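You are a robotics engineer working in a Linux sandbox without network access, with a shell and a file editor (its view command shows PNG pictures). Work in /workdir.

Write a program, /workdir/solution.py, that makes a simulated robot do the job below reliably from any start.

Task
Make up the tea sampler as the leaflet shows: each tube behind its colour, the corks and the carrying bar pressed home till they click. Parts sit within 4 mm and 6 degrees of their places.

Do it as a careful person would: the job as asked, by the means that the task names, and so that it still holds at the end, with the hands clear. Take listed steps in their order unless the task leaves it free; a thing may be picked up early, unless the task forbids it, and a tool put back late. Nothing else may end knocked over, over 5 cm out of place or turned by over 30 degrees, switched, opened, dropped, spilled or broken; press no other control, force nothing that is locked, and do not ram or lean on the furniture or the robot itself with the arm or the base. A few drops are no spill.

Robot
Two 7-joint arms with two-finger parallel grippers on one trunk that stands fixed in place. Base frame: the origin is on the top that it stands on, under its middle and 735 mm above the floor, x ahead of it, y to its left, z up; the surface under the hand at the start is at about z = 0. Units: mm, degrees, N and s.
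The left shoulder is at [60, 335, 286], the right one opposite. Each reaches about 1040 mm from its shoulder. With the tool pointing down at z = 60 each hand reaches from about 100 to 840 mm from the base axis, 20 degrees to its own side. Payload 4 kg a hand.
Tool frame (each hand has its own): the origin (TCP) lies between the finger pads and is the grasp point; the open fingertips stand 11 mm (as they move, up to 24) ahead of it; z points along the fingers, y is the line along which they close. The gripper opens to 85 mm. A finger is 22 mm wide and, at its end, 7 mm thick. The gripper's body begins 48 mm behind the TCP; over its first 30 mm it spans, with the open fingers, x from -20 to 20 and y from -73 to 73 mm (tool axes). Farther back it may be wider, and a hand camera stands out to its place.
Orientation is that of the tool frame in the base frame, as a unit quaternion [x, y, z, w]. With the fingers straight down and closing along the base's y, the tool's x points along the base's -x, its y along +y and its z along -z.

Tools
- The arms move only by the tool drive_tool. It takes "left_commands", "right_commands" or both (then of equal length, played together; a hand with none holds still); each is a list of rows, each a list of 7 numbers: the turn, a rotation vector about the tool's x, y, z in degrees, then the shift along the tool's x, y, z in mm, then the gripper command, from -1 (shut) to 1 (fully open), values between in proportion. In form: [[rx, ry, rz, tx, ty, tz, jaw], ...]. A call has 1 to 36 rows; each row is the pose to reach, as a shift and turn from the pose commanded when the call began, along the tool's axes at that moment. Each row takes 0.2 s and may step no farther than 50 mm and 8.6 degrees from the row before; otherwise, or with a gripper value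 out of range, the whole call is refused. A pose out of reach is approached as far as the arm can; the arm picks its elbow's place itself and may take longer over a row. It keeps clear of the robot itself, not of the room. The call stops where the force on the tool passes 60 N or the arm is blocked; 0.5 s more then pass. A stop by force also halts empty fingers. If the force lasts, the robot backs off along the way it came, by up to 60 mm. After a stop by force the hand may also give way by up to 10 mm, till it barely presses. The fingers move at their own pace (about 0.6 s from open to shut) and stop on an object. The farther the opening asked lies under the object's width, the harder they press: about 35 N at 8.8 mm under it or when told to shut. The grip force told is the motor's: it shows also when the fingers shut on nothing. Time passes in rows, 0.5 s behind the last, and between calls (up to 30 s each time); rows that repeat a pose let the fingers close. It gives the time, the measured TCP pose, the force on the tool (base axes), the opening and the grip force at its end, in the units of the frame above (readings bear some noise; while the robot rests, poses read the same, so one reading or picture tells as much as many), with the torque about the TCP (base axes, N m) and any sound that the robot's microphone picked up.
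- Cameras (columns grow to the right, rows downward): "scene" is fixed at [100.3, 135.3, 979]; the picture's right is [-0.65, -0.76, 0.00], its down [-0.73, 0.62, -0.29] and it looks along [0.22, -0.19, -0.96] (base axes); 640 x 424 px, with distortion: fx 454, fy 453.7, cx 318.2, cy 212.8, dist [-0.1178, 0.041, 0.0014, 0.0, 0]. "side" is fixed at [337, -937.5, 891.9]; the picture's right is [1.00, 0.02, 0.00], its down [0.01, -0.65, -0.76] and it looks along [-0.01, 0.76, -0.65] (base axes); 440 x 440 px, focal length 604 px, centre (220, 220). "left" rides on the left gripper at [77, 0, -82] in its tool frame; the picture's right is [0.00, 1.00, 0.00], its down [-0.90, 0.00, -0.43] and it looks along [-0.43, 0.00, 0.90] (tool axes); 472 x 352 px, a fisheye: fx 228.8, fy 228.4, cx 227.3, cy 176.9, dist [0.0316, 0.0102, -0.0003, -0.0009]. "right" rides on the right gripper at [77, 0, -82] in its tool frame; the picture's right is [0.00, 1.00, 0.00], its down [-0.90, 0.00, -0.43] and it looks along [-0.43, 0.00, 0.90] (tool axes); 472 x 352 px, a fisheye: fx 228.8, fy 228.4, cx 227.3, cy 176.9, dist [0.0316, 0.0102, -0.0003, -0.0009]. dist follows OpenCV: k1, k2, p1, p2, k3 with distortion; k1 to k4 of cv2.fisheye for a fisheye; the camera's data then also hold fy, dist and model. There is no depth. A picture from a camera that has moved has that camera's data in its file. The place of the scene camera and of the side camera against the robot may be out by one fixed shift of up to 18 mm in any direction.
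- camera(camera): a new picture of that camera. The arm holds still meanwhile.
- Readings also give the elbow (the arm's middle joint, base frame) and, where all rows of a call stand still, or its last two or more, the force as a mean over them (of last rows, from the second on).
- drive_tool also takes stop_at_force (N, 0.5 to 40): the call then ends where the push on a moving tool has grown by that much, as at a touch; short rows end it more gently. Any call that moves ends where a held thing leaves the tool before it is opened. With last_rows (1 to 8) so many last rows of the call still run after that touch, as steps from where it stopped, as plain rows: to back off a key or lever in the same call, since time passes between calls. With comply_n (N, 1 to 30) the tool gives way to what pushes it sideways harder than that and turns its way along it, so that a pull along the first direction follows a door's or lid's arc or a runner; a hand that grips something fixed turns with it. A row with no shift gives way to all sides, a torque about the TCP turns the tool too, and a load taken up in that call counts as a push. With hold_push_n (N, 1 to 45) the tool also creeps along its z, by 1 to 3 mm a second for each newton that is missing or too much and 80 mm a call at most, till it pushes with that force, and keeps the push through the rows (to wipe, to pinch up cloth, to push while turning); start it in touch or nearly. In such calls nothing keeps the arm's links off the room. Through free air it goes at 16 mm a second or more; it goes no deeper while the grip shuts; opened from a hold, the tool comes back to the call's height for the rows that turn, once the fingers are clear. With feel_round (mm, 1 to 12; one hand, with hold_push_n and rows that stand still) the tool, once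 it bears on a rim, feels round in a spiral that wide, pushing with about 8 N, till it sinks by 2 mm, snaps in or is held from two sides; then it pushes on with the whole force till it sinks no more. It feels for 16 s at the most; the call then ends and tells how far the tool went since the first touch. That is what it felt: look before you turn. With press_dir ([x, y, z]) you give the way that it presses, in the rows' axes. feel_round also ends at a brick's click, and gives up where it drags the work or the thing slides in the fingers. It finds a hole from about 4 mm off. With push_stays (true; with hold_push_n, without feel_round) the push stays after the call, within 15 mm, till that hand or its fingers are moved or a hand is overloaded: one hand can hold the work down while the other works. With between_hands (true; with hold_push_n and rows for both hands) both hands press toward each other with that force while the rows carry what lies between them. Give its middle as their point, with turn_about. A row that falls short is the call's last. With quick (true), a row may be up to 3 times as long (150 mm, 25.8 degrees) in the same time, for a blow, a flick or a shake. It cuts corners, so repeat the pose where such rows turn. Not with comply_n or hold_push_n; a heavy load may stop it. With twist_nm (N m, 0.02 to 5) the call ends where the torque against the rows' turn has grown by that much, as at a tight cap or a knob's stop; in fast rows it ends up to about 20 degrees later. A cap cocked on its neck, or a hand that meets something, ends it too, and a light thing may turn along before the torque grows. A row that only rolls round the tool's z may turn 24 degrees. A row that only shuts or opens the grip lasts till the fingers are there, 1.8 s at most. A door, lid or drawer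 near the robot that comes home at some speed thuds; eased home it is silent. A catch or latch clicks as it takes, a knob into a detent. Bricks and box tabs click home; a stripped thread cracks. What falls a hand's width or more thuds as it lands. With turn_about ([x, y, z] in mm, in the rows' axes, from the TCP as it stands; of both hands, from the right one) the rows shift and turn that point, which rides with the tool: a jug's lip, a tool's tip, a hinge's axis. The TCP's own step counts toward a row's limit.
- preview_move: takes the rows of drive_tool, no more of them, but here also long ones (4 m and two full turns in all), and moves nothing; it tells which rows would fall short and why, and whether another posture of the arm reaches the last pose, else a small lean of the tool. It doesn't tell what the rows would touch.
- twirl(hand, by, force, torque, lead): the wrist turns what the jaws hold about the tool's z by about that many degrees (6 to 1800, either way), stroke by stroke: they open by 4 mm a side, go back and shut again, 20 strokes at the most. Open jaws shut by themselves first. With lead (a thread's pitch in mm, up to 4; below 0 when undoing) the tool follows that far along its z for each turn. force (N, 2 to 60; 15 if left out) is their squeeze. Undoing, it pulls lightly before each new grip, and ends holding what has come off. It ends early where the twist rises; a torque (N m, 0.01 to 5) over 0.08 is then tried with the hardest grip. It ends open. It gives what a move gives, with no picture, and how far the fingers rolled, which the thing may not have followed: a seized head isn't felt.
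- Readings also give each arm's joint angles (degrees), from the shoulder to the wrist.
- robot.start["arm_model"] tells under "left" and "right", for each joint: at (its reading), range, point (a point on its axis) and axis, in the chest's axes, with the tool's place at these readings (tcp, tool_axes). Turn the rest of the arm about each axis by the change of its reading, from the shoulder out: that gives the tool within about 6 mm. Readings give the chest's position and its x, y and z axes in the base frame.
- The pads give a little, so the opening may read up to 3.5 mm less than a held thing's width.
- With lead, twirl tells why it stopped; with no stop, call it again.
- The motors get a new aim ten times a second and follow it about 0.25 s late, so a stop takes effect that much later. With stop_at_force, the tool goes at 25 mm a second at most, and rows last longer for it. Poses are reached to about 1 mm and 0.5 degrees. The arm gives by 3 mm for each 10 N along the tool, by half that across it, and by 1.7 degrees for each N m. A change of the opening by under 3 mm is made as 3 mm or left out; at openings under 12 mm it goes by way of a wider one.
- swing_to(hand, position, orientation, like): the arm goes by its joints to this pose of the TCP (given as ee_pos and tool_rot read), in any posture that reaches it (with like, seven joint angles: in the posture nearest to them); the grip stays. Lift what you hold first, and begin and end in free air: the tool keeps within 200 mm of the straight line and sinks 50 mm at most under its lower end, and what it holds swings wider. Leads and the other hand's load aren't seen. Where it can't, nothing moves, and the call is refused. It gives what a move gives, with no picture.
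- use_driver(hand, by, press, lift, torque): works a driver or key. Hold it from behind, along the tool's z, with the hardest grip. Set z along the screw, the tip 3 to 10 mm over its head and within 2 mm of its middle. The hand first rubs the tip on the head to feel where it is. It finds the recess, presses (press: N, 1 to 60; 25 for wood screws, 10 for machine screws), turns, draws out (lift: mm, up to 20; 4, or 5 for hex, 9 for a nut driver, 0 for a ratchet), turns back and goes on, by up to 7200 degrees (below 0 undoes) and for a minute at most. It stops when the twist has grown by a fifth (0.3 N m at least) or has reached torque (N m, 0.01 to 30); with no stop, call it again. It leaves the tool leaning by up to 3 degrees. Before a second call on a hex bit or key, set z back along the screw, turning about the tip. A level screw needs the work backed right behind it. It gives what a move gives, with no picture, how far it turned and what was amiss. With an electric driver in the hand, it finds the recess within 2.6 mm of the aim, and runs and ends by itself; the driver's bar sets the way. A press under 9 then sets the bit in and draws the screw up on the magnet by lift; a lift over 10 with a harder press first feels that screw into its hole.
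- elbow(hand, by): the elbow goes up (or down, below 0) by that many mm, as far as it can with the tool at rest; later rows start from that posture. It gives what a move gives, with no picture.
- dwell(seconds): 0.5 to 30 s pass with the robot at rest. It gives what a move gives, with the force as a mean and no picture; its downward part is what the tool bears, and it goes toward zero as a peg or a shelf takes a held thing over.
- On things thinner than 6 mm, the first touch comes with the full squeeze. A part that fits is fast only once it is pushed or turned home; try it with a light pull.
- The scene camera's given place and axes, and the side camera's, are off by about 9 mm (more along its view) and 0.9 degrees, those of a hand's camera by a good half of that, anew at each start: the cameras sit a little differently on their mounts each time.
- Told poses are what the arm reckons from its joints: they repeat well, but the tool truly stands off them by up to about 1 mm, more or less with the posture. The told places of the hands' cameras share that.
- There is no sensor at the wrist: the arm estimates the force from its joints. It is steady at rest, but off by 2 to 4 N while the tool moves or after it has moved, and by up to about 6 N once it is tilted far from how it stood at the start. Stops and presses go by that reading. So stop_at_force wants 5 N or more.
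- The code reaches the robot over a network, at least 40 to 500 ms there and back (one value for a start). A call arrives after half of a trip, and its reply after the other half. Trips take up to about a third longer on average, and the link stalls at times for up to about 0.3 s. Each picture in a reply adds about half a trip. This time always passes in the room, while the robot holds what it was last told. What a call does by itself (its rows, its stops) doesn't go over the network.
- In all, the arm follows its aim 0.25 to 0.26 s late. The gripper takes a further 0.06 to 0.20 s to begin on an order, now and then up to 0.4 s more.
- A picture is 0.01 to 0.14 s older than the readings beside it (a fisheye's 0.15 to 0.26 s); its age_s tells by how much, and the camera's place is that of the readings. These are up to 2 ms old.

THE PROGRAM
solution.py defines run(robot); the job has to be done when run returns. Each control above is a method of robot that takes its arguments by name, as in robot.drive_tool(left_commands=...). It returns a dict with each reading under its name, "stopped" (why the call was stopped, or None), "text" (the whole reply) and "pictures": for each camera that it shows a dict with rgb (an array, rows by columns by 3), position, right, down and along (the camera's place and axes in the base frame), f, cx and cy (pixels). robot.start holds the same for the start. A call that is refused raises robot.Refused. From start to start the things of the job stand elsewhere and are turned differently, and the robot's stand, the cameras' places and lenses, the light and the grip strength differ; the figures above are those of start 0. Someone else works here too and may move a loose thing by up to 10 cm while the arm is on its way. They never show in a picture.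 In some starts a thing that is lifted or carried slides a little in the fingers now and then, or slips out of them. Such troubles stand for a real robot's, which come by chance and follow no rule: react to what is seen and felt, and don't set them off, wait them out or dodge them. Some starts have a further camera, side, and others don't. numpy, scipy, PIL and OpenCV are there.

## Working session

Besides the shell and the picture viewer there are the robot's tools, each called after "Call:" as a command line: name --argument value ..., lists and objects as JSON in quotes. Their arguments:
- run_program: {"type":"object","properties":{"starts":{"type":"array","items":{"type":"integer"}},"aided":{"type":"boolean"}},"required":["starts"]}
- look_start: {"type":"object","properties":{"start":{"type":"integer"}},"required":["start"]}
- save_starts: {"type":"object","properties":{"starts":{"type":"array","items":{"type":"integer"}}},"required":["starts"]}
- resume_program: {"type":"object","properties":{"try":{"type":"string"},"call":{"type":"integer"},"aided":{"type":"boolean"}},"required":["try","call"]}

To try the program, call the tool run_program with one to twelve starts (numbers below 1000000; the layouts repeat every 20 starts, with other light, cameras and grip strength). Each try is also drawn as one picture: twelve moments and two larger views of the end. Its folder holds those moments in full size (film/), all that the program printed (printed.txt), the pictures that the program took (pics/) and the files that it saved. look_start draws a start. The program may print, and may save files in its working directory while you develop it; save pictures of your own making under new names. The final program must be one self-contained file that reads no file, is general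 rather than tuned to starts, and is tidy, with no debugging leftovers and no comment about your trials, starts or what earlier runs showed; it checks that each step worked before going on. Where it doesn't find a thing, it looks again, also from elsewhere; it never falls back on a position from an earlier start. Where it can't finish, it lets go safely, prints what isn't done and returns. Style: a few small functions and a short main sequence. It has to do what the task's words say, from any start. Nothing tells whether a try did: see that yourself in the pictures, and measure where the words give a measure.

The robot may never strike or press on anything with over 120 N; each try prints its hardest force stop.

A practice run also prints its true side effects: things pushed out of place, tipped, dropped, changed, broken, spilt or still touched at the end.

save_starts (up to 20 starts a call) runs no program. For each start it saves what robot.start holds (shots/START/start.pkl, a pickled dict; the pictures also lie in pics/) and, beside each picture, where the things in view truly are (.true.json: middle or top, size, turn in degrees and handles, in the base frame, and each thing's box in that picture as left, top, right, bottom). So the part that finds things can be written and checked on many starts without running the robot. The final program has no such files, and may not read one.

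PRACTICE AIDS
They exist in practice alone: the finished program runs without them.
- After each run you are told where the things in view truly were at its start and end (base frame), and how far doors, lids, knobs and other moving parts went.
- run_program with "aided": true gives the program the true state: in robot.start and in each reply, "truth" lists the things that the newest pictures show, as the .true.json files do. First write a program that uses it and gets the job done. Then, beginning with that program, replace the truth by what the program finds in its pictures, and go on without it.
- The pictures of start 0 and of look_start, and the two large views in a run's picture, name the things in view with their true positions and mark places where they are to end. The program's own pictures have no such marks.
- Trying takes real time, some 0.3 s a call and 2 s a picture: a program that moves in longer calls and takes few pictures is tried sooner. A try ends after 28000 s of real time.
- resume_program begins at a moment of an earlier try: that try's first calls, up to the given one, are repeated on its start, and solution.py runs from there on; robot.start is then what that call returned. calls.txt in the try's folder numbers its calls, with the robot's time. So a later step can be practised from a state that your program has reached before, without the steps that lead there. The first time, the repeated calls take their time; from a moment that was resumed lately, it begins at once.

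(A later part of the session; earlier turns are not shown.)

View /workdir/runs/051_start190/film.png

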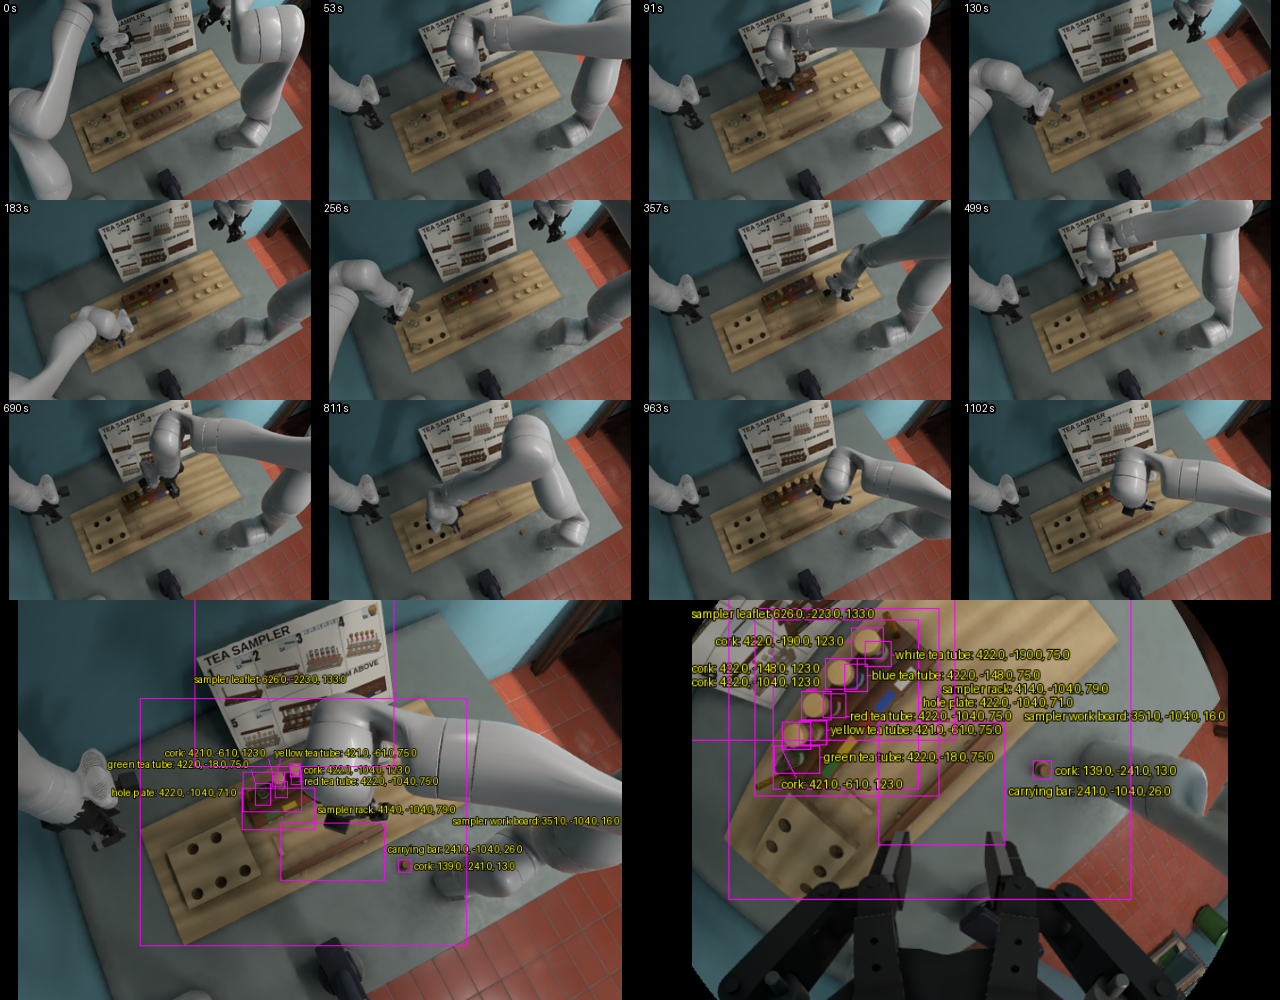

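```bash
cd /workdir; sed -n 1,420p src/main.py
```

```text
"""Makes up the tea sampler: hole plate, five tubes, five corks, carrying bar.

Parts are found by matching their outlines to the edges in the hand cameras' pictures. Each
camera is first calibrated on the rack's colour labels. Units are mm, degrees and N.
"""
from collections import namedtuple
from contextlib import suppress
from itertools import product

import cv2
import numpy as np
from scipy import ndimage
from scipy.spatial.transform import Rotation

# The kit. A part's frame lies in the middle of its top, with y along its length; the rack's
# lies in its middle pocket, with the labels toward -x.
BOARD_Z, RACK_Z, POST_TOP_Z = 9.0, 33.0, 149.0
SLOTS = 43.0 * np.arange(-2, 3)
POST_Y, LABEL_X = 118.0, -39.0
BASE, ROW = (-7.3, 42.5, 135.0), (0.0, 0.0, POST_Y)     # blocks: middle x, half width, half length
FRONT, NEAR, LEFT, RIGHT = (-110, 0), (-170, 0), (-80, 260), (-80, -265)    # areas of the board
WALL_X = 17.6           # the middle of the plate's wall beside a hole
FINGER_REACH = 23.0     # the fingertips stand this far beyond the TCP
CLEAR_Z = 200.0         # an empty hand passes over everything at this height
SWING_Z = 240.0         # and at this one it may also sink, as when the arm changes its posture
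LEAST_REACH = 250.0     # the elbow can't fold the wrist nearer to the shoulder


class Setback(Exception):
    """A step didn't work."""


# ---------------------------------------------------------------- poses (4 x 4 matrices)

def motion(x=0.0, y=0.0, z=0.0, rx=0.0, ry=0.0, rz=0.0):
    pose = np.eye(4)
    pose[:3, :3] = Rotation.from_rotvec([rx, ry, rz], degrees=True).as_matrix()
    pose[:3, 3] = x, y, z
    return pose


def carry(pose, points):
    return np.asarray(points) @ pose[:3, :3].T + pose[:3, 3]


def between(a, b):
    return np.linalg.inv(a) @ b


def change(a, b):
    """The arguments of the motion that leads from one pose to another."""
    step = between(a, b)
    return np.r_[step[:3, 3], Rotation.from_matrix(step[:3, :3]).as_rotvec(degrees=True)]


def heading(pose):
    return np.degrees(np.arctan2(-pose[0, 1], pose[1, 1]))


def leans(pose):
    return abs(pose[2, 0]) > np.sin(np.radians(8))


def level(pose, z, x=0.0, y=0.0, turn=0.0):
    """An upright pose at height z, shifted and turned in the plane of the given one."""
    return motion(*pose[:2, 3], z, rz=heading(pose)) @ motion(x, y, rz=turn)


# ---------------------------------------------------------------- outlines: rows of point and direction

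def line(a, b, gap):
    a, b = np.array(a, float), np.array(b, float)
    length = np.linalg.norm(b - a)
    count = max(3, int(length / gap))
    along = (np.arange(count)[:, None] + 1) / (count + 1)
    return np.hstack([a + along * (b - a), np.tile((b - a) / length, (count, 1))])


def box(x, y, z, width, length, gap_across, gap_along):
    corners = [(x + i * width / 2, y + j * length / 2, z) for i, j in ((1, 1), (-1, 1), (-1, -1), (1, -1))]
    return np.vstack([line(corners[k - 1], corners[k], gap_across if k % 2 else gap_along) for k in range(4)])


def ring(y, z, radius, count):
    a = np.arange(count) * 2 * np.pi / count
    return np.column_stack([radius * np.cos(a), y + radius * np.sin(a), 0 * a + z, -np.sin(a), np.cos(a), 0 * a])


def labels_outline(eye):
    return np.vstack([box(LABEL_X, y, 0, 14.4, 34.4, 3, 3) for y in SLOTS])


def plate_outline(eye):
    return np.vstack([box(0, 0, 0, 44, 260, 6, 6)] + [ring(y, 0, 13.3, 28) for y in SLOTS]
                     + [ring(y, 0, 4.5, 10) for y in (-POST_Y, POST_Y)])


def tube_outline(eye):
    """The two edges of the colour band, as far as they face the eye; from right above, the rim too."""
    band = np.vstack([ring(0, z, 12.7, 40) for z in (-24, -42)])
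    facing = ((eye[:2] - band[:, :2]) * band[:, :2]).sum(1) > 0
    return band[facing] if facing.any() else np.vstack([band, ring(0, 0, 12.3, 40)])


def cork_outline(eye):
    return ring(0, -1, 12.9, 36)


def cork_sketch(attitude, eye):
    """The rims and flanks of a turned cork that an eye sees, drawn on the level plane through its middle."""
    sight = eye @ attitude[:3, :3]
    side = np.array([-sight[1], sight[0]]) / np.hypot(*sight[:2])
    rims = [ring(0, z, radius, 30) for z, radius in ((12.2, 12.6), (-1, 13.4), (-1.2, 10.4), (-13, 9))]
    flanks = [line((*radius * side, z), (*radius * side, z - 13), 2.5)
              for z, radius in ((13, 13.2), (13, -13.2), (0, 10.1), (0, -10.1))]
    rows = np.vstack(rims + flanks)
    x, y, z = (rows[:, :3] + np.linspace(0.005, 0.1, 20)[:, None, None] * (sight - rows[:, :3])).T
    rows = rows[~np.any((abs(z) < 12) & (np.hypot(x, y) < np.where(z > -0.5, 12.5, 9.3)), 1)]
    rays = (carry(attitude, rows[:, :3] + k * rows[:, 3:]) - eye for k in (0, 0.1))
    a, b = ((eye - ray * eye[2] / ray[:, 2:]) * [1, 1, 0] for ray in rays)
    return np.hstack([a, (b - a) / np.linalg.norm(b - a, axis=1, keepdims=True)])


def bar_outline(eye):
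    return box(0, 0, -1.2, 17.8, 259.2, 1.5, 6)


def sockets_outline(eye):
    return np.vstack([ring(y, 0, 4, 12) for y in (-POST_Y, POST_Y)])


# match: the least score that counts as seen. width, opening: of the fingers on it and round it.
# depth: from top to foot. grip: the TCP above the top. rest_z, seat_z: the top as laid out and
# when home. entry_z: where the foot meets its place. areas: where to look, the likeliest first.
Part = namedtuple("Part", "name outline match long clicks width opening depth grip rest_z entry_z seat_z areas")
PLATE = Part("hole plate", plate_outline, 0.5, True, False, 44, 53, 8, 9, 25, POST_TOP_Z, 75, [FRONT])
TUBE = Part("tube", tube_outline, 0.3, False, False, 25, 39, 95, 1, 104, 75, 122, [LEFT])
CORK = Part("cork", cork_outline, 0.32, False, True, 27, 40, 26, 10, 35, 122, 136, [RIGHT, FRONT])
BAR = Part("carrying bar", bar_outline, 0.55, True, True, 18, 32, 17, 9, 34, POST_TOP_Z, 155.5, [NEAR, RIGHT])

# Other holds, for parts that have fallen.
PLATE_BY_WALL = PLATE._replace(width=9.5, opening=24)      # one finger goes into the middle hole
LYING_CORK = CORK._replace(width=30, opening=43, grip=5)
CORK_BY_PLUG = CORK._replace(width=20, grip=12)
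BAR_BY_EDGE = BAR._replace(grip=18.5)


# ---------------------------------------------------------------- seeing

def camera_pose(picture):
    pose = motion(*picture["position"])
    pose[:3, :3] = Rotation.from_matrix(np.column_stack([picture[k] for k in ("right", "down", "along")])).as_matrix()
    return pose


class View:
    """A picture from a hand's camera, with the hand's pose and opening at that moment."""

    def __init__(self, picture, hand):
        self.lens, self.rgb = picture, picture["rgb"].astype(np.float32)
        self.camera, self.mount, self.opening = hand.camera, hand.mount, hand.width
        self.hand = camera_pose(picture) @ np.linalg.inv(hand.camera)
        self.hand[:3, 3] = hand.pose[:3, 3]

    @property
    def pose(self):
        return self.hand @ self.camera @ motion(*self.mount)

    def project(self, points):
        q = carry(np.linalg.inv(self.pose), points)
        off_axis = np.hypot(q[..., 0], q[..., 1]) + 1e-9
        angle = np.arctan2(off_axis, q[..., 2])
        gain = angle * np.polyval([*self.lens["dist"][::-1], 1], angle ** 2) / off_axis
        return np.stack([self.lens["cx"] + self.lens["f"] * gain * q[..., 0],
                         self.lens["cy"] + self.lens["fy"] * gain * q[..., 1]], -1)

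    def visible(self, points):
        """Which points lie in the picture and not behind the gripper."""
        pixels = self.project(points)
        seen = np.all((pixels > 5) & (pixels < np.array(self.rgb.shape[1::-1]) - 6), -1)
        seen &= np.linalg.norm(pixels - [self.lens["cx"], self.lens["cy"]], axis=-1) < 1.04 * self.lens["f"]
        eye = between(self.hand, self.pose)[:3, 3]
        rays = carry(np.linalg.inv(self.hand), points) - eye
        for x in (-12, 0, 12):
            share = (x - eye[0]) / np.maximum(rays[..., 0], 1e-6)
            aside = abs(eye[1] + share * rays[..., 1]) - self.opening / 2
            up = eye[2] + share * rays[..., 2] + 25.5 - 12 * (self.opening / 85) ** 2
            finger = (up > 0) & (aside > -1) & (aside < 11 + 1.2 * np.maximum(up - 20, 0))
            seen &= ~((share < 1) & (finger | (up > 72)))
        return seen

    def colours(self, pixels):
        return np.stack([ndimage.map_coordinates(self.rgb[..., c], [pixels[..., 1], pixels[..., 0]], order=1)
                         for c in range(3)], -1)

    def edge_field(self, grid):
        """Edges on a grid of points, as complex numbers: twice their direction, and of size 1 if clear."""
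        flat = cv2.remap(np.log(self.rgb + 25), self.project(grid).astype(np.float32), None, cv2.INTER_LINEAR)
        flat = cv2.GaussianBlur(flat, None, 0.8)
        slope = np.gradient(flat, axis=0) + 1j * np.gradient(flat, axis=1)
        return self.visible(grid) * (slope ** 2).sum(-1) / ((abs(slope) ** 2).sum(-1) + 0.025 ** 2)

    def trace(self, outline, pose, reach):
        """Outline points with an edge within reach, its pixels and normals, and how many were tried."""
        rows = outline(between(pose, self.pose)[:3, 3])
        rows = rows[self.visible(carry(pose, rows[:, :3]))]
        pixels = self.project(carry(pose, rows[:, :3]))
        along = self.project(carry(pose, rows[:, :3] + 0.1 * rows[:, 3:])) - pixels
        along /= np.linalg.norm(along, axis=1, keepdims=True) + 1e-12
        normal = along[:, ::-1] * [1, -1]
        steps = np.arange(-reach - 1, reach + 1.1, 0.5)
        across = pixels[:, None] + normal[:, None] * steps[:, None]
        profile = np.log(sum(self.colours(across + k * along[:, None]) for k in (-1, 0, 1)) / 3 + 60)
        slope = np.linalg.norm(ndimage.gaussian_filter1d(profile, 1.2, 1, order=1, mode="nearest"), axis=2)
        peak = np.argmax(slope[:, 2:-2], 1) + 2
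        a, b, c = (slope[np.arange(len(peak)), peak + k] for k in (-1, 0, 1))
        offset = steps[peak] + 0.25 * (a - c) / np.minimum(a - 2 * b + c, -1e-9)
        found = (b >= a) & (b >= c) & (b > 0.01)
        return rows[found, :3], (pixels + normal * offset[:, None])[found], normal[found], len(rows)


def search(views, outline, around, span, turns=(0,), count=1, cell=1.0):
    """The best places for an outline within span (x, y) of a pose and level with it, with scores."""
    rows = outline(np.array([0.0, 0.0, 1e4]))
    half = int(np.linalg.norm(rows[:, :2], axis=1).max() / cell) + 2
    xs, ys = (cell * np.arange(-int(s / cell) - half, int(s / cell) + half + 1) for s in span)
    grid = np.stack(np.meshgrid(xs, ys, [0.0], indexing="ij"), -1)[:, :, 0]
    scores = np.zeros((len(turns), len(xs), len(ys)), np.float32)
    for z in np.unique(rows[:, 2]):
        field = sum(view.edge_field(carry(around, grid + [0, 0, z])) for view in views) / len(views)
        layer = rows[rows[:, 2] == z]
        for score, turn in zip(scores, turns):
            spin = np.exp(1j * np.radians(turn))
            spots = (layer[:, 0] + 1j * layer[:, 1]) * spin / cell + half * (1 + 1j)
            kernel = np.zeros((2 * half + 1,) * 2, complex)
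            np.add.at(kernel, (np.rint(spots.real).astype(int), np.rint(spots.imag).astype(int)),
                      -((layer[:, 3] + 1j * layer[:, 4]) * spin) ** 2 / len(rows))
            for side in (np.real, np.imag):
                score += cv2.filter2D(np.float32(side(field)), -1, np.float32(side(kernel)))
    scores, grid = scores[:, half:-half, half:-half], grid[half:-half, half:-half]
    places = []
    for _ in range(count):
        k, i, j = np.unravel_index(np.argmax(scores), scores.shape)
        places.append((around @ motion(*grid[i, j], rz=turns[k]), float(scores[k, i, j])))
        scores[:, np.linalg.norm(grid - grid[i, j], axis=-1) < 26] = -1
    return places


def solve(misfit, start, slack, tolerance):
    """Robust least squares. Each unknown is held to zero within about its slack; no slack fixes it."""
    slack, x = np.array(slack, float), np.array(start, float)
    free = np.flatnonzero(slack)
    hold = slack[free] ** -2.0
    for _ in range(4):
        errors = misfit(x)
        slopes = np.column_stack([(misfit(x + 1e-3 * np.eye(len(x))[k]) - errors) / 1e-3 for k in free])
        weighted = slopes.T / (1 + (errors / tolerance) ** 2)
        x[free] -= np.linalg.solve(weighted @ slopes + np.diag(hold), weighted @ errors + hold * x[free])
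    return x


def edge_errors(views, traces, pose):
    return np.concatenate([((view.project(carry(pose, points)) - pixels) * normals).sum(1)
                           for view, (points, pixels, normals, _) in zip(views, traces)])


def refine(views, outline, pose, slack):
    """Fits a pose to the edges, with slack on its own axes. Also gives the share of the outline that fits."""
    shift = np.zeros(6)
    for reach in (3, 2, 2):
        traces = [view.trace(outline, pose @ motion(*shift), reach) for view in views]
        shift = solve(lambda x: edge_errors(views, traces, pose @ motion(*x)), shift, slack, reach / 5)
    pose = pose @ motion(*shift)
    return pose, np.sum(abs(edge_errors(views, traces, pose)) < 0.7) / max(30, sum(trace[3] for trace in traces))


def locate(views, outline, around, span, slack, turns=(0,), lifts=(0,), rolls=(0,), cell=1.0):
    """The outline's exact pose near a guess, and its score."""
    places = [search(views, outline, around @ motion(z=lift, ry=roll), span, turns, cell=cell)[0]
              for lift, roll in product(lifts, rolls)]
    pose, score = max(places, key=lambda place: place[1])
    return refine(views, outline, pose, slack)[0], score


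def cork_posture(view, guess):
    """A cork's lean (0 if upright, 180 on its head), its level pose with x along it, and the score."""
    middle = guess @ motion(z=-CORK.depth / 2)
    eye = between(middle, view.pose)[:3, 3]
    fits = []
    for lean, turn in [(0, 0), (180, 0), *product((71, 94), range(0, 360, 15))]:
        sketch = cork_sketch(motion(rz=turn) @ motion(ry=-lean), eye)
        pose, score = search([view], lambda _: sketch, middle, (22, 22), cell=0.55)[0]
        fits.append((score * len(sketch) ** 0.4, lean, level(pose, guess[2, 3], turn=turn), score))
    return max(fits, key=lambda fit: fit[0])[1:]


def tints(view, points):
    """Colours apart from their brightness."""
    logs = np.log(view.colours(view.project(points)) + 12)
    return logs - logs.mean(-1, keepdims=True)


def slot_by_colour(view, tube, label_tints):
    """The slot whose label has the colour of the tube's band, or None."""
    eye = between(tube, view.pose)[:2, 3]
    band = np.vstack([ring(0, z, 12.7, 40)[:, :3] for z in (-29, -33, -37)])
    band = band[band[:, :2] @ eye > 0.7 * 12.7 * np.linalg.norm(eye)]
    gaps = np.percentile(np.linalg.norm(tints(view, carry(tube, band))[:, None] - label_tints, axis=2), 35, axis=0)
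    return SLOTS[np.argmin(gaps)] if gaps.min() < 0.3 else None


# ---------------------------------------------------------------- moving

class Hand:
    """One arm. In its poses the wrist lies toward z, the camera toward -x, and the fingers close along y."""

    TOOL = motion(ry=180)

    def __init__(self, robot, side, turn):
        self.robot, self.side, self.turn = robot, side, turn
        self.reply = robot.start
        self.aim, self.adrift, self.opening = self.pose, True, 85.0
        self.camera = between(self.pose, camera_pose(robot.start["pictures"][side]))
        self.mount = np.zeros(6)
        arm = robot.start["arm_model"][side]
        self.shoulder = np.add(robot.start["chest position"], arm["point"][1])
        self.wrist = [0, 0, np.linalg.norm(np.subtract(arm["tcp"], arm["point"][5]))]
        self.rack = self.label_tints = self.held_width = self.taken_at = None
        self.clicked = False

    @property
    def pose(self):
        tool = motion(*self.reply[self.side + "_ee_pos"])
        tool[:3, :3] = Rotation.from_quat(self.reply[self.side + "_tool_rot"]).as_matrix()
        return tool @ self.TOOL

    @property
    def joints(self):
        return list(self.reply[self.side + "_joint angles"])

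    @property
    def width(self):
        return self.reply[self.side + "_grip_width"]

    def reach(self, pose):
        return np.linalg.norm(carry(pose, self.wrist) - self.shoulder)

    def twist(self, pose):
        """How far the wrist is turned inward from its usual heading. It can go farther outward than inward."""
        return (np.sign(self.turn) * (self.turn - heading(pose)) + 215) % 360 - 215

    def elbow_up(self, pose):
        """Rough joint angles for a pose that keep the elbow away from the robot's surroundings."""
        x, y = pose[:2, 3] - self.shoulder[:2]
        outward = np.sign(self.turn) * np.degrees(np.arctan2(y, x))
        return [-15 - outward, 20, -20, 100, 10, 65, 80 + outward + self.twist(pose)]

    def call(self, control, **arguments):
        try:
            return getattr(self.robot, control)(**arguments)
        except self.robot.Refused as refusal:
            raise Setback(f"{control} was refused: {refusal}")

    def look(self):
        return View(self.call("camera", camera=self.side)["pictures"][self.side], self)

    def move(self, goal=None, opening=None, step=40.0, rest=1, **guard):
        """Goes straight to a pose. With a guard it may end at a touch; else it has to arrive."""
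        goal = self.aim if goal is None else goal
        if opening is not None:
            self.opening, self.held_width = opening, None
        way = np.roll(change(self.aim @ self.TOOL, goal @ self.TOOL), 3)
        count = int(np.ceil(max(1, np.linalg.norm(way[:3]) / 7.5, np.linalg.norm(way[3:]) / step)))
        rows = [[*(way * min(1, k / count)).tolist(), self.opening / 42.5 - 1] for k in range(1, count + rest + 1)]
        self.reply = self.call("drive_tool", **{self.side + "_commands": rows}, **guard)
        self.clicked |= any(word in self.reply["text"].partition("heard:")[2] for word in ("snap", "click"))
        stopped = self.reply["stopped"]
        short = not self.adrift and np.linalg.norm((self.pose - goal)[:3, 3]) > 6
        self.adrift |= bool(stopped or short or "hold_push_n" in guard)
        self.aim = self.pose if self.adrift else goal
        if self.held_width and (self.width < self.held_width - 3 or "left the tool" in (stopped or "")):
            self.held_width = None
            raise Setback("it slipped from the fingers")
        if not guard and (stopped or short):
            raise Setback(stopped or f"the {self.side} arm fell short")

    def creep(self, goal, opening=None):
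        """Goes slowly to a pose among other things, none of which it should touch."""
        self.move(goal, opening, step=15, stop_at_force=12)
        if self.adrift:
            raise Setback("something is in the hand's way")

    def push(self, force):
        """Presses straight down, however the hand is tilted."""
        down = -(self.aim @ self.TOOL)[2, :3]
        self.move(rest=5, hold_push_n=force, press_dir=down.tolist())

    def let_go(self):
        self.move(opening=self.width + 12, rest=2)

    def swing(self, goal):
        """Goes to a pose by the joints, which sets the arm's aim anew and, if the hand is empty, its posture."""
        tool = goal @ self.TOOL
        self.reply = self.call("swing_to", hand=self.side, position=tool[:3, 3].tolist(),
                               orientation=Rotation.from_matrix(tool[:3, :3]).as_quat().tolist(),
                               like=self.joints if self.held_width else self.elbow_up(goal))
        self.aim, self.adrift = goal, False

    def rise(self, z):
        """Goes straight up. After a touch the arm's aim is uncertain, so up there it is set anew."""
        if self.adrift and not self.held_width:
            z = max(z, SWING_Z)
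        if self.aim[2, 3] < z - 2:
            self.move(motion(z=z - self.aim[2, 3]) @ self.aim)
        if self.adrift:
            self.swing(motion(z=max(0, z - self.aim[2, 3])) @ self.aim)

    def travel(self, goal, opening=None, clear=CLEAR_Z):
        """Goes to a pose by way of a height that is clear of the kit."""
        self.rise(clear)
```

```bash
cd /workdir; sed -n 420,840p src/main.py
```

```text
        self.rise(clear)
        if abs(self.twist(goal) - self.twist(self.aim)) > 170:
            self.move(motion(*self.aim[:3, 3], rz=self.turn))
        self.move(motion(z=max(0, clear - goal[2, 3])) @ goal, opening)
        if goal[2, 3] < clear - 2:
            self.creep(goal)

    def park(self):
        self.travel(level(self.rack, 300, 0, 340 * np.sign(self.turn), self.turn))
        self.swing(self.aim)
        self.adrift = True


# ---------------------------------------------------------------- finding things

def sight_rack(view, around, span):
    """The rack's rough pose, or None."""
    rack, score = locate([view], labels_outline, level(around, RACK_Z), span, [9, 9, 0, 0, 0, 3],
                         turns=range(-45, 46, 3), cell=2.0)
    return rack if score > 0.76 else None


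def find_rack(left, right):
    """Looks at the pictures from the start, then from further places."""
    ahead = motion(400)
    for hand in (left, right):
        rack = sight_rack(View(hand.robot.start["pictures"][hand.side], hand), ahead, (250, 350))
        if rack is not None:
            return rack
    for x, y in ((330, 130), (250, 200), (420, 200)):
        for hand in (left, right):
            hand.travel(motion(x, y * np.sign(hand.turn), 360), clear=300)
        for hand in (left, right):
            rack = sight_rack(hand.look(), ahead, (250, 350))
            if rack is not None:
                return rack
    raise Setback("the rack can't be seen")


def calibrate(hand):
    """Fits the camera's mount and the rack's pose to views of the labels from several sides."""
    views, racks, s = [], [], np.sign(hand.turn)
    for x, y, z, turn in ((-20, 40, 280, 0), (-30, 110, 200, 0), (-30, -70, 200, 0), (-30, 0, 200, -45),
                          (-30, 0, 200, 45), (-110, 0, 200, 90), (0, 0, 200, 90)):
        hand.travel(level(hand.rack, z, x, s * y, s * turn), opening=85)
        view = hand.look()
        rack, score = locate([view], labels_outline, hand.rack, (30, 30), [9, 9, 9, 1, 1, 3],
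                             turns=(-2, 0, 2), lifts=(-12, -4, 4, 12), cell=1.5)
        if score < 0.76:
            return False
        views.append(view)
        racks.append(rack)

    def misfit(x):
        hand.mount[:] = x[6:]
        return edge_errors(views, traces, hand.rack @ motion(*x[:6]))

    x = np.r_[np.zeros(6), hand.mount]
    for tolerance in (20, 1, 0.4):
        traces = [view.trace(labels_outline, rack, 2) for view, rack in zip(views, racks)]
        x = solve(misfit, x, [50, 50, 0, 0, 0, 10, 10, 10, 10, 1, 1, 1], tolerance)
        racks = [hand.rack @ motion(*x[:6])] * len(views)
    fits = np.mean(abs(misfit(x)) < 1) > 0.8
    hand.rack = racks[0]
    hand.label_tints = np.array([np.median([tints(view, carry(hand.rack, box(LABEL_X, y, 0, 7, 24, 2, 2)[:, :3]))
                                            for view in views], axis=(0, 1)) for y in SLOTS])
    return fits


def refind_rack(hand, clear=CLEAR_Z):
    for x, y in ((-130, 0), (20, 60), (-60, -60)):
        goal = hand.aim.copy()
        goal[:3, 3] = level(hand.rack, 320, x, y)[:3, 3]
        hand.travel(goal, clear=clear)
        rack = sight_rack(hand.look(), hand.rack, (150, 150))
        if rack is not None:
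            hand.rack = rack
            return
    raise Setback("the rack can't be seen")


def look_at_rack(hand, spot, clear=CLEAR_Z):
    """Takes a picture from a pose in the rack's frame, and brings the rack's pose up to date with it."""
    for _ in range(2):
        for aside in (0, 45):
            hand.travel(level(hand.rack, 0) @ spot @ motion(aside, 0, aside), clear=clear)
            view = hand.look()
            rack, share = refine([view], labels_outline, hand.rack, [3, 3, 0, 0, 0, 0.3])
            if share > 0.6:
                hand.rack = rack
                return view
        refind_rack(hand, clear)
    raise Setback("the rack's labels don't show")


def prepare(hand, rack):
    hand.rack = rack
    for _ in range(3):
        if calibrate(hand):
            return
        refind_rack(hand)
    raise Setback(f"the {hand.side} camera can't be calibrated")


def gap_to(rack, block, points):
    """How near points come to a block of the rack, seen from above."""
    beyond = abs(carry(np.linalg.inv(rack), points)[..., :2] - [block[0], 0]) - block[1:]
    return np.linalg.norm(np.maximum(beyond, 0), axis=-1).min()


def find(hand, part, attempt):
    """All loose parts of a kind, the clearest first. Further attempts look from elsewhere, and more widely."""
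    x, y, z = ((70, 0, 240), (40, -50, 260), (100, 50, 280))[attempt % 3]
    places = []
    for middle in part.areas[:attempt + 1]:
        area, views = level(hand.rack, part.rest_z, *middle), []
        for turn in (hand.turn / 2, hand.turn):
            hand.travel(level(area, z, x, y, turn), opening=85)
            views.append(hand.look())
        if part.long:
            places += search(views, part.outline, area, (130, 140), np.arange(-84, 85, 1.5), 4, cell=1.5)
        else:
            places += search(views, part.outline, area, (160, 170), count=12)
    places.sort(key=lambda place: -place[1])
    return [pose for pose, score in places
            if score > min(part.match, 0.38) and gap_to(hand.rack, BASE, pose[:3, 3]) > 5]


# ---------------------------------------------------------------- handling the parts

def grasp_of(part, pose, grip):
    grasp = pose @ motion(z=part.grip) @ grip
    return grasp @ motion(z=max(0, BOARD_Z + FINGER_REACH - grasp[2, 3]))


def viewpoint(hand, part, pose, grip):
    """A pose just short of a grasp, from which the hand looks at the part."""
    back = -0.25 * carry(grip, hand.wrist)
    return motion(z=40) @ grasp_of(part, pose @ motion(*back[:2]), grip)


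def room_at_cork(hand, part, pose, grip, others):
    """How far the fingers, the gripper and the camera stay from other corks and from the rack."""
    grasp = grasp_of(part, pose, grip)
    fingers = carry(grasp, [(x, side * (part.opening / 2 + 5), -15) for x in (-8, 0, 8) for side in (-1, 1)])
    bulk = [carry(at, [(-77, 0, 82), (0, -35, 60), (0, 35, 60), (0, -20, 10), (0, 20, 10), (20, 0, 95)])
            for at in (grasp, viewpoint(hand, part, pose, grip))]
    gaps = [np.linalg.norm(fingers[:, :2] - other[:2, 3], axis=1).min() - 20 for other in others]
    return min(*gaps, 6, gap_to(hand.rack, BASE, fingers) - 6, gap_to(hand.rack, ROW, bulk) - 40)


def choose_grip(hand, part, pose, others, attempt):
    """The hand's turn and tilt on a part, as upright as reach and neighbours allow. None if there is no room."""
    if part.long:
        return motion(rz=hand.turn)
    turns, tilts = ((90, 75, 60), range(-20, 21, 5)) if part is TUBE else (range(-180, 180, 15), range(0, 26, 5))
    grips = {}
    for turn, tilt in product(turns, tilts):
        grip = motion(rz=turn) @ motion(ry=tilt)
        twist = hand.twist(pose @ grip)
        askew = abs(twist - (0, -75, 45)[attempt % 3]) + 3 * abs(turn) * (part is LYING_CORK)
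        cramp = max(0, LEAST_REACH - hand.reach(grasp_of(part, pose, grip)))
        room = 0 if part is TUBE else room_at_cork(hand, part, pose, grip, others)
        if room > -3 and -200 < twist < 110:
            grips.setdefault(abs(tilt) + askew / 6 + 5 * cramp - 4 * room, grip)
    return grips[min(grips)] if grips else None


def inspect(hand, part, pose, grip):
    """Looks at a part from just above it. Gives its exact pose, or None if it isn't there, and the pictures."""
    if part.long:
        views = []
        for y, z in ((0, CLEAR_Z), (25, pose[2, 3] + 55)):
            hand.travel(level(pose, z, 0, y) @ grip, part.opening)
            views.append(hand.look())
        span, lift, roll = ((10, 10), 16, 45) if part is PLATE else ((10, 90), 4, 0)
        pose, score = locate(views, part.outline, pose, span, [5, 5, 3, 1, roll / 5, 2], turns=range(-2, 3),
                             lifts=range(-16, lift + 1, 4), rolls=range(-roll, roll + 1, 15))
        pose = pose if leans(pose) else level(pose, pose[2, 3])
    else:
        hand.travel(viewpoint(hand, part, pose, grip), part.opening)
        views = [hand.look()]
        pose, score = locate(views, part.outline, pose, (4, 4), [5, 5, 0, 0, 0, 0])
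    return pose if score > part.match else None, views


def pick(hand, part, pose, grip):
    """Grips and lifts a part. Gives its pose in the hand, with the fingers closing along its x."""
    grasp = grasp_of(part, pose, grip)
    hand.creep(grasp @ motion(z=26), part.opening)
    hand.move(grasp, step=5, stop_at_force=8)
    if hand.pose[2, 3] > grasp[2, 3] + 4:
        raise Setback("the fingers didn't get down to it")
    hand.move(opening=0)
    if not -4.5 < hand.width - part.width < 3:
        hand.move(opening=part.opening)
        raise Setback("the fingers missed it")
    held = between(hand.pose, pose @ motion(rz=heading(grip) - hand.turn if part is CORK else 0))
    held[1, 3] = between(grasp, pose)[1, 3]
    hand.held_width, hand.taken_at = hand.width, grasp
    hand.move(motion(z=30) @ hand.aim, step=15)
    return held


def carrying_height(part):
    return max(CLEAR_Z, POST_TOP_Z + 18 + part.depth + part.grip)


def see_held(view, part, held):
    """The part's pose in the hand, as it may have slid. Of the bar too little shows to tell."""
    if part is BAR:
        return held
    span, slack = ((2, 6), [1, 3, 3, 2, 0, 1]) if part is PLATE else ((0, 0), [1, 0, 3, 0, 0, 0])
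    pose, _ = locate([view], part.outline, view.hand @ held, span, slack, lifts=range(2, -11, -2))
    return between(view.hand, pose)


def line_up(hand, part, held, slot):
    """Sees the part and the rack in one picture. Gives the part's pose in the hand."""
    z = max(CLEAR_Z - part.grip, part.entry_z + 20 + part.depth)
    spot = motion(-130 - held[1, 3] if part.long else 0, slot, z) @ np.linalg.inv(held)
    return see_held(look_at_rack(hand, spot, carrying_height(part)), part, held)


def enter(hand, part, held, place):
    """Sets the held part's foot gently into the hole at a place. Tells whether it went in."""
    mouth = level(place, part.entry_z + part.depth) @ np.linalg.inv(held)
    hand.rise(mouth[2, 3] + 10)
    hand.move(motion(z=hand.aim[2, 3] - mouth[2, 3]) @ mouth)
    hand.move(motion(z=9) @ mouth, step=5, stop_at_force=8)
    if not hand.adrift:
        hand.move(motion(z=-5) @ mouth, step=0.8, stop_at_force=5)
    if hand.adrift and part is PLATE:
        held = see_held(hand.look(), part, held)
    return (hand.pose @ held)[2, 3] < part.entry_z + part.depth - 3


def insert(hand, part, held, slot):
    """Lowers the held part to its seat. Where it lands on the rim, it tries again a little beside."""
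    for x, y in sorted(product((0, -1.5, 1.5), (0, -1.5, 1.5, -3, 3)), key=np.linalg.norm)[:11]:
        held = line_up(hand, part, held, slot)
        if enter(hand, part, held, level(hand.rack, 0, x, slot + y)):
            hand.move(motion(z=part.seat_z - 8 - (hand.aim @ held)[2, 3]) @ hand.aim, step=4, stop_at_force=8)
            if (hand.pose @ held)[2, 3] > part.seat_z + 3:
                held = see_held(hand.look(), part, held)
            if (hand.pose @ held)[2, 3] < part.seat_z + 4:
                return
    raise Setback("it doesn't go in")


def press(hand):
    """Pushes harder and harder till it clicks."""
    for force in (12, 18, 24, 30, 38):
        if not hand.clicked:
            hand.push(force)
    return hand.clicked


def is_in_place(hand, part, slot):
    """Whether the part shows in its place, from above or else from a second side."""
    for x, y in ((0, 0), (-15, -20 * np.sign(hand.turn))):
        view = look_at_rack(hand, motion(x, slot + y, CLEAR_Z + 30 * part.long, rz=hand.turn))
        place = level(hand.rack, part.seat_z, 0, slot)
        pose, score = locate([view], part.outline, place, (2, 2), [1, 1, 0, 0, 0, 0])
        if part is TUBE:
            if slot_by_colour(view, pose, hand.label_tints) == slot:
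                return True
        elif score > 0.5:
            return True
    return False


def tamp(hand, part, slot):
    """Presses a part that lies in its place with the shut fingers. Tells whether it clicked."""
    top = level(hand.rack, part.seat_z + FINGER_REACH, 0, slot, hand.turn)
    hand.travel(motion(z=20) @ top, opening=0)
    hand.move(motion(z=-6) @ top, step=3, stop_at_force=8)
    return press(hand)


def put_back(hand, part):
    """Sets a part that is still held down where it was taken, or else on what lies under it."""
    for _ in range(3):
        with suppress(Setback):
            if hand.held_width:
                hand.travel(motion(z=30) @ hand.taken_at, clear=carrying_height(part))
                hand.move(motion(z=-3) @ hand.taken_at, step=4, stop_at_force=8)
                hand.let_go()
    if hand.held_width:
        hand.move(motion(z=BOARD_Z - hand.aim[2, 3]) @ hand.aim, step=8, stop_at_force=8)
        hand.let_go()


def tip_over(hand, part, pose, grip):
    """Gives a fallen part a quarter turn: it is set down so far tilted that it drops onto its next side."""
    hand.travel(viewpoint(hand, part, pose, grip), part.opening)
    pick(hand, part, pose, grip)
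    tilt = motion(rz=-150) @ motion(rx=-53) if part.long else motion(rz=-90) @ motion(ry=68)
    down = level(hand.rack, BOARD_Z + 14, *RIGHT) @ tilt @ motion(z=FINGER_REACH)
    hand.travel(level(down, CLEAR_Z))
    hand.travel(motion(z=16) @ down)
    hand.move(motion(z=-8) @ down, step=2, stop_at_force=6)
    hand.move(opening=hand.width + (6 if part.long else 12), rest=2)
    hand.move(hand.aim @ motion(z=30), step=6)
    hand.move(level(hand.aim, SWING_Z))
    raise Setback("it lay the wrong way up and has been given a quarter turn")


def tip_cork(hand, attempt, lean, pose, score):
    """Gives a fallen cork a quarter turn, if it shows clearly and the fingers have room at it."""
    part = CORK_BY_PLUG if lean == 180 else LYING_CORK
    grip = choose_grip(hand, part, pose, [], attempt)
    if score > 0.46 and grip is not None:
        tip_over(hand, part, pose, grip)


def draw_out(hand, pose, grip):
    """Draws a part that lies along the rack's foot out to the right, with the shut fingertips on its top."""
    top = motion(*pose[:3, 3], rz=heading(hand.rack)) @ motion(2, ry=-10) @ motion(z=FINGER_REACH) @ grip
    hand.travel(motion(z=15) @ top, opening=0)
    hand.move(motion(z=-6) @ top, step=3, stop_at_force=6)
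    hand.push(8)
    hand.move(motion(*-180 * hand.rack[:3, 1]) @ hand.aim, step=6, rest=3, hold_push_n=8)
    raise Setback("it lay too near the rack and has been drawn out")


def pick_bar(hand, pose, grip, views):
    """Picks the bar if its sockets face down. On its side it feels a millimetre narrower."""
    if gap_to(hand.rack, BASE, pose[:3, 3]) < 28:
        draw_out(hand, pose, grip)
    if search(views, sockets_outline, pose, (4, 4))[0][1] < 0.5:
        held = pick(hand, BAR, pose, grip)
        if hand.width > (BAR.width + BAR.depth) / 2:
            return held
        put_back(hand, BAR)
    tip_over(hand, BAR_BY_EDGE, pose, grip)


def fetch(hand, part, free, attempt):
    """Finds and lifts a part of a kind. Gives its pose in the hand and the free slot that it belongs in."""
    found, fallen = find(hand, part, attempt), []
    for guess in found[:len(free) + 2]:
        grip = choose_grip(hand, part, guess, [other for other in found[:len(free)] if other is not guess], attempt)
        if grip is None:
            continue
        pose, views = inspect(hand, part, guess, grip)
        posture = cork_posture(views[0], guess) if part is CORK else None
        if posture and posture[0]:
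            fallen.append(posture)
        elif pose is not None:
            slot = slot_by_colour(views[0], pose, hand.label_tints) if part is TUBE else free[0]
            if part is PLATE and (leans(pose) or attempt > 1):
                part, grip = PLATE_BY_WALL, motion(WALL_X * (-1) ** attempt) @ grip
            if slot in free:
                return pick_bar(hand, pose, grip, views) if part is BAR else pick(hand, part, pose, grip), slot
    if fallen:
        tip_cork(hand, attempt, *max(fallen, key=lambda posture: posture[2]))
    raise Setback("none is in sight")


def fit_one(hand, part, free, attempt):
    """One attempt at one part. Gives the slot that it is home in, or None."""
    slot, hand.clicked = None, False
    try:
        held, slot = fetch(hand, part, free, attempt)
        insert(hand, part, held, slot)
        if part.clicks and not press(hand):
            raise Setback("it doesn't click")
        hand.let_go()
    except Setback as setback:
        print(f"{part.name}: {setback}")
        put_back(hand, part)
    if slot is None or not is_in_place(hand, part, slot):
        return None
    if part.clicks and not (hand.clicked or tamp(hand, part, slot)):
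        print(f"Not sure: a {part.name} is in its place and was pressed, but didn't click.")
    return slot


def fit_all(hand, part, slots):
    free = list(slots)
    while free:
        attempts = (fit_one(hand, part, free, attempt) for attempt in range(14))
        slot = next((slot for slot in attempts if slot is not None), None)
        if slot is None:
            raise Setback(f"no success with the {part.name}")
        free.remove(slot)


def run(robot):
    left, right = Hand(robot, "left", 90), Hand(robot, "right", -90)
    to_do = [(right, PLATE, [0]), (left, TUBE, SLOTS), (right, CORK, SLOTS), (right, BAR, [0])]
    try:
        left.rise(360)
        right.rise(360)
        left.rack = right.rack = find_rack(left, right)
        left.park()
        while to_do:
            hand, part, slots = to_do[0]
            if hand.label_tints is None:
                prepare(hand, right.rack)
            fit_all(hand, part, slots)
            to_do.pop(0)
            if not to_do or to_do[0][0] is not hand:
                hand.park()
        print("All parts are in their places.")
    except Setback as setback:
        print(f"Stopped ({setback}). Not done: {', '.join(part.name for _, part, _ in to_do)}.")
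        for hand in (left, right):
            with suppress(Setback):
                hand.rise(300)
```

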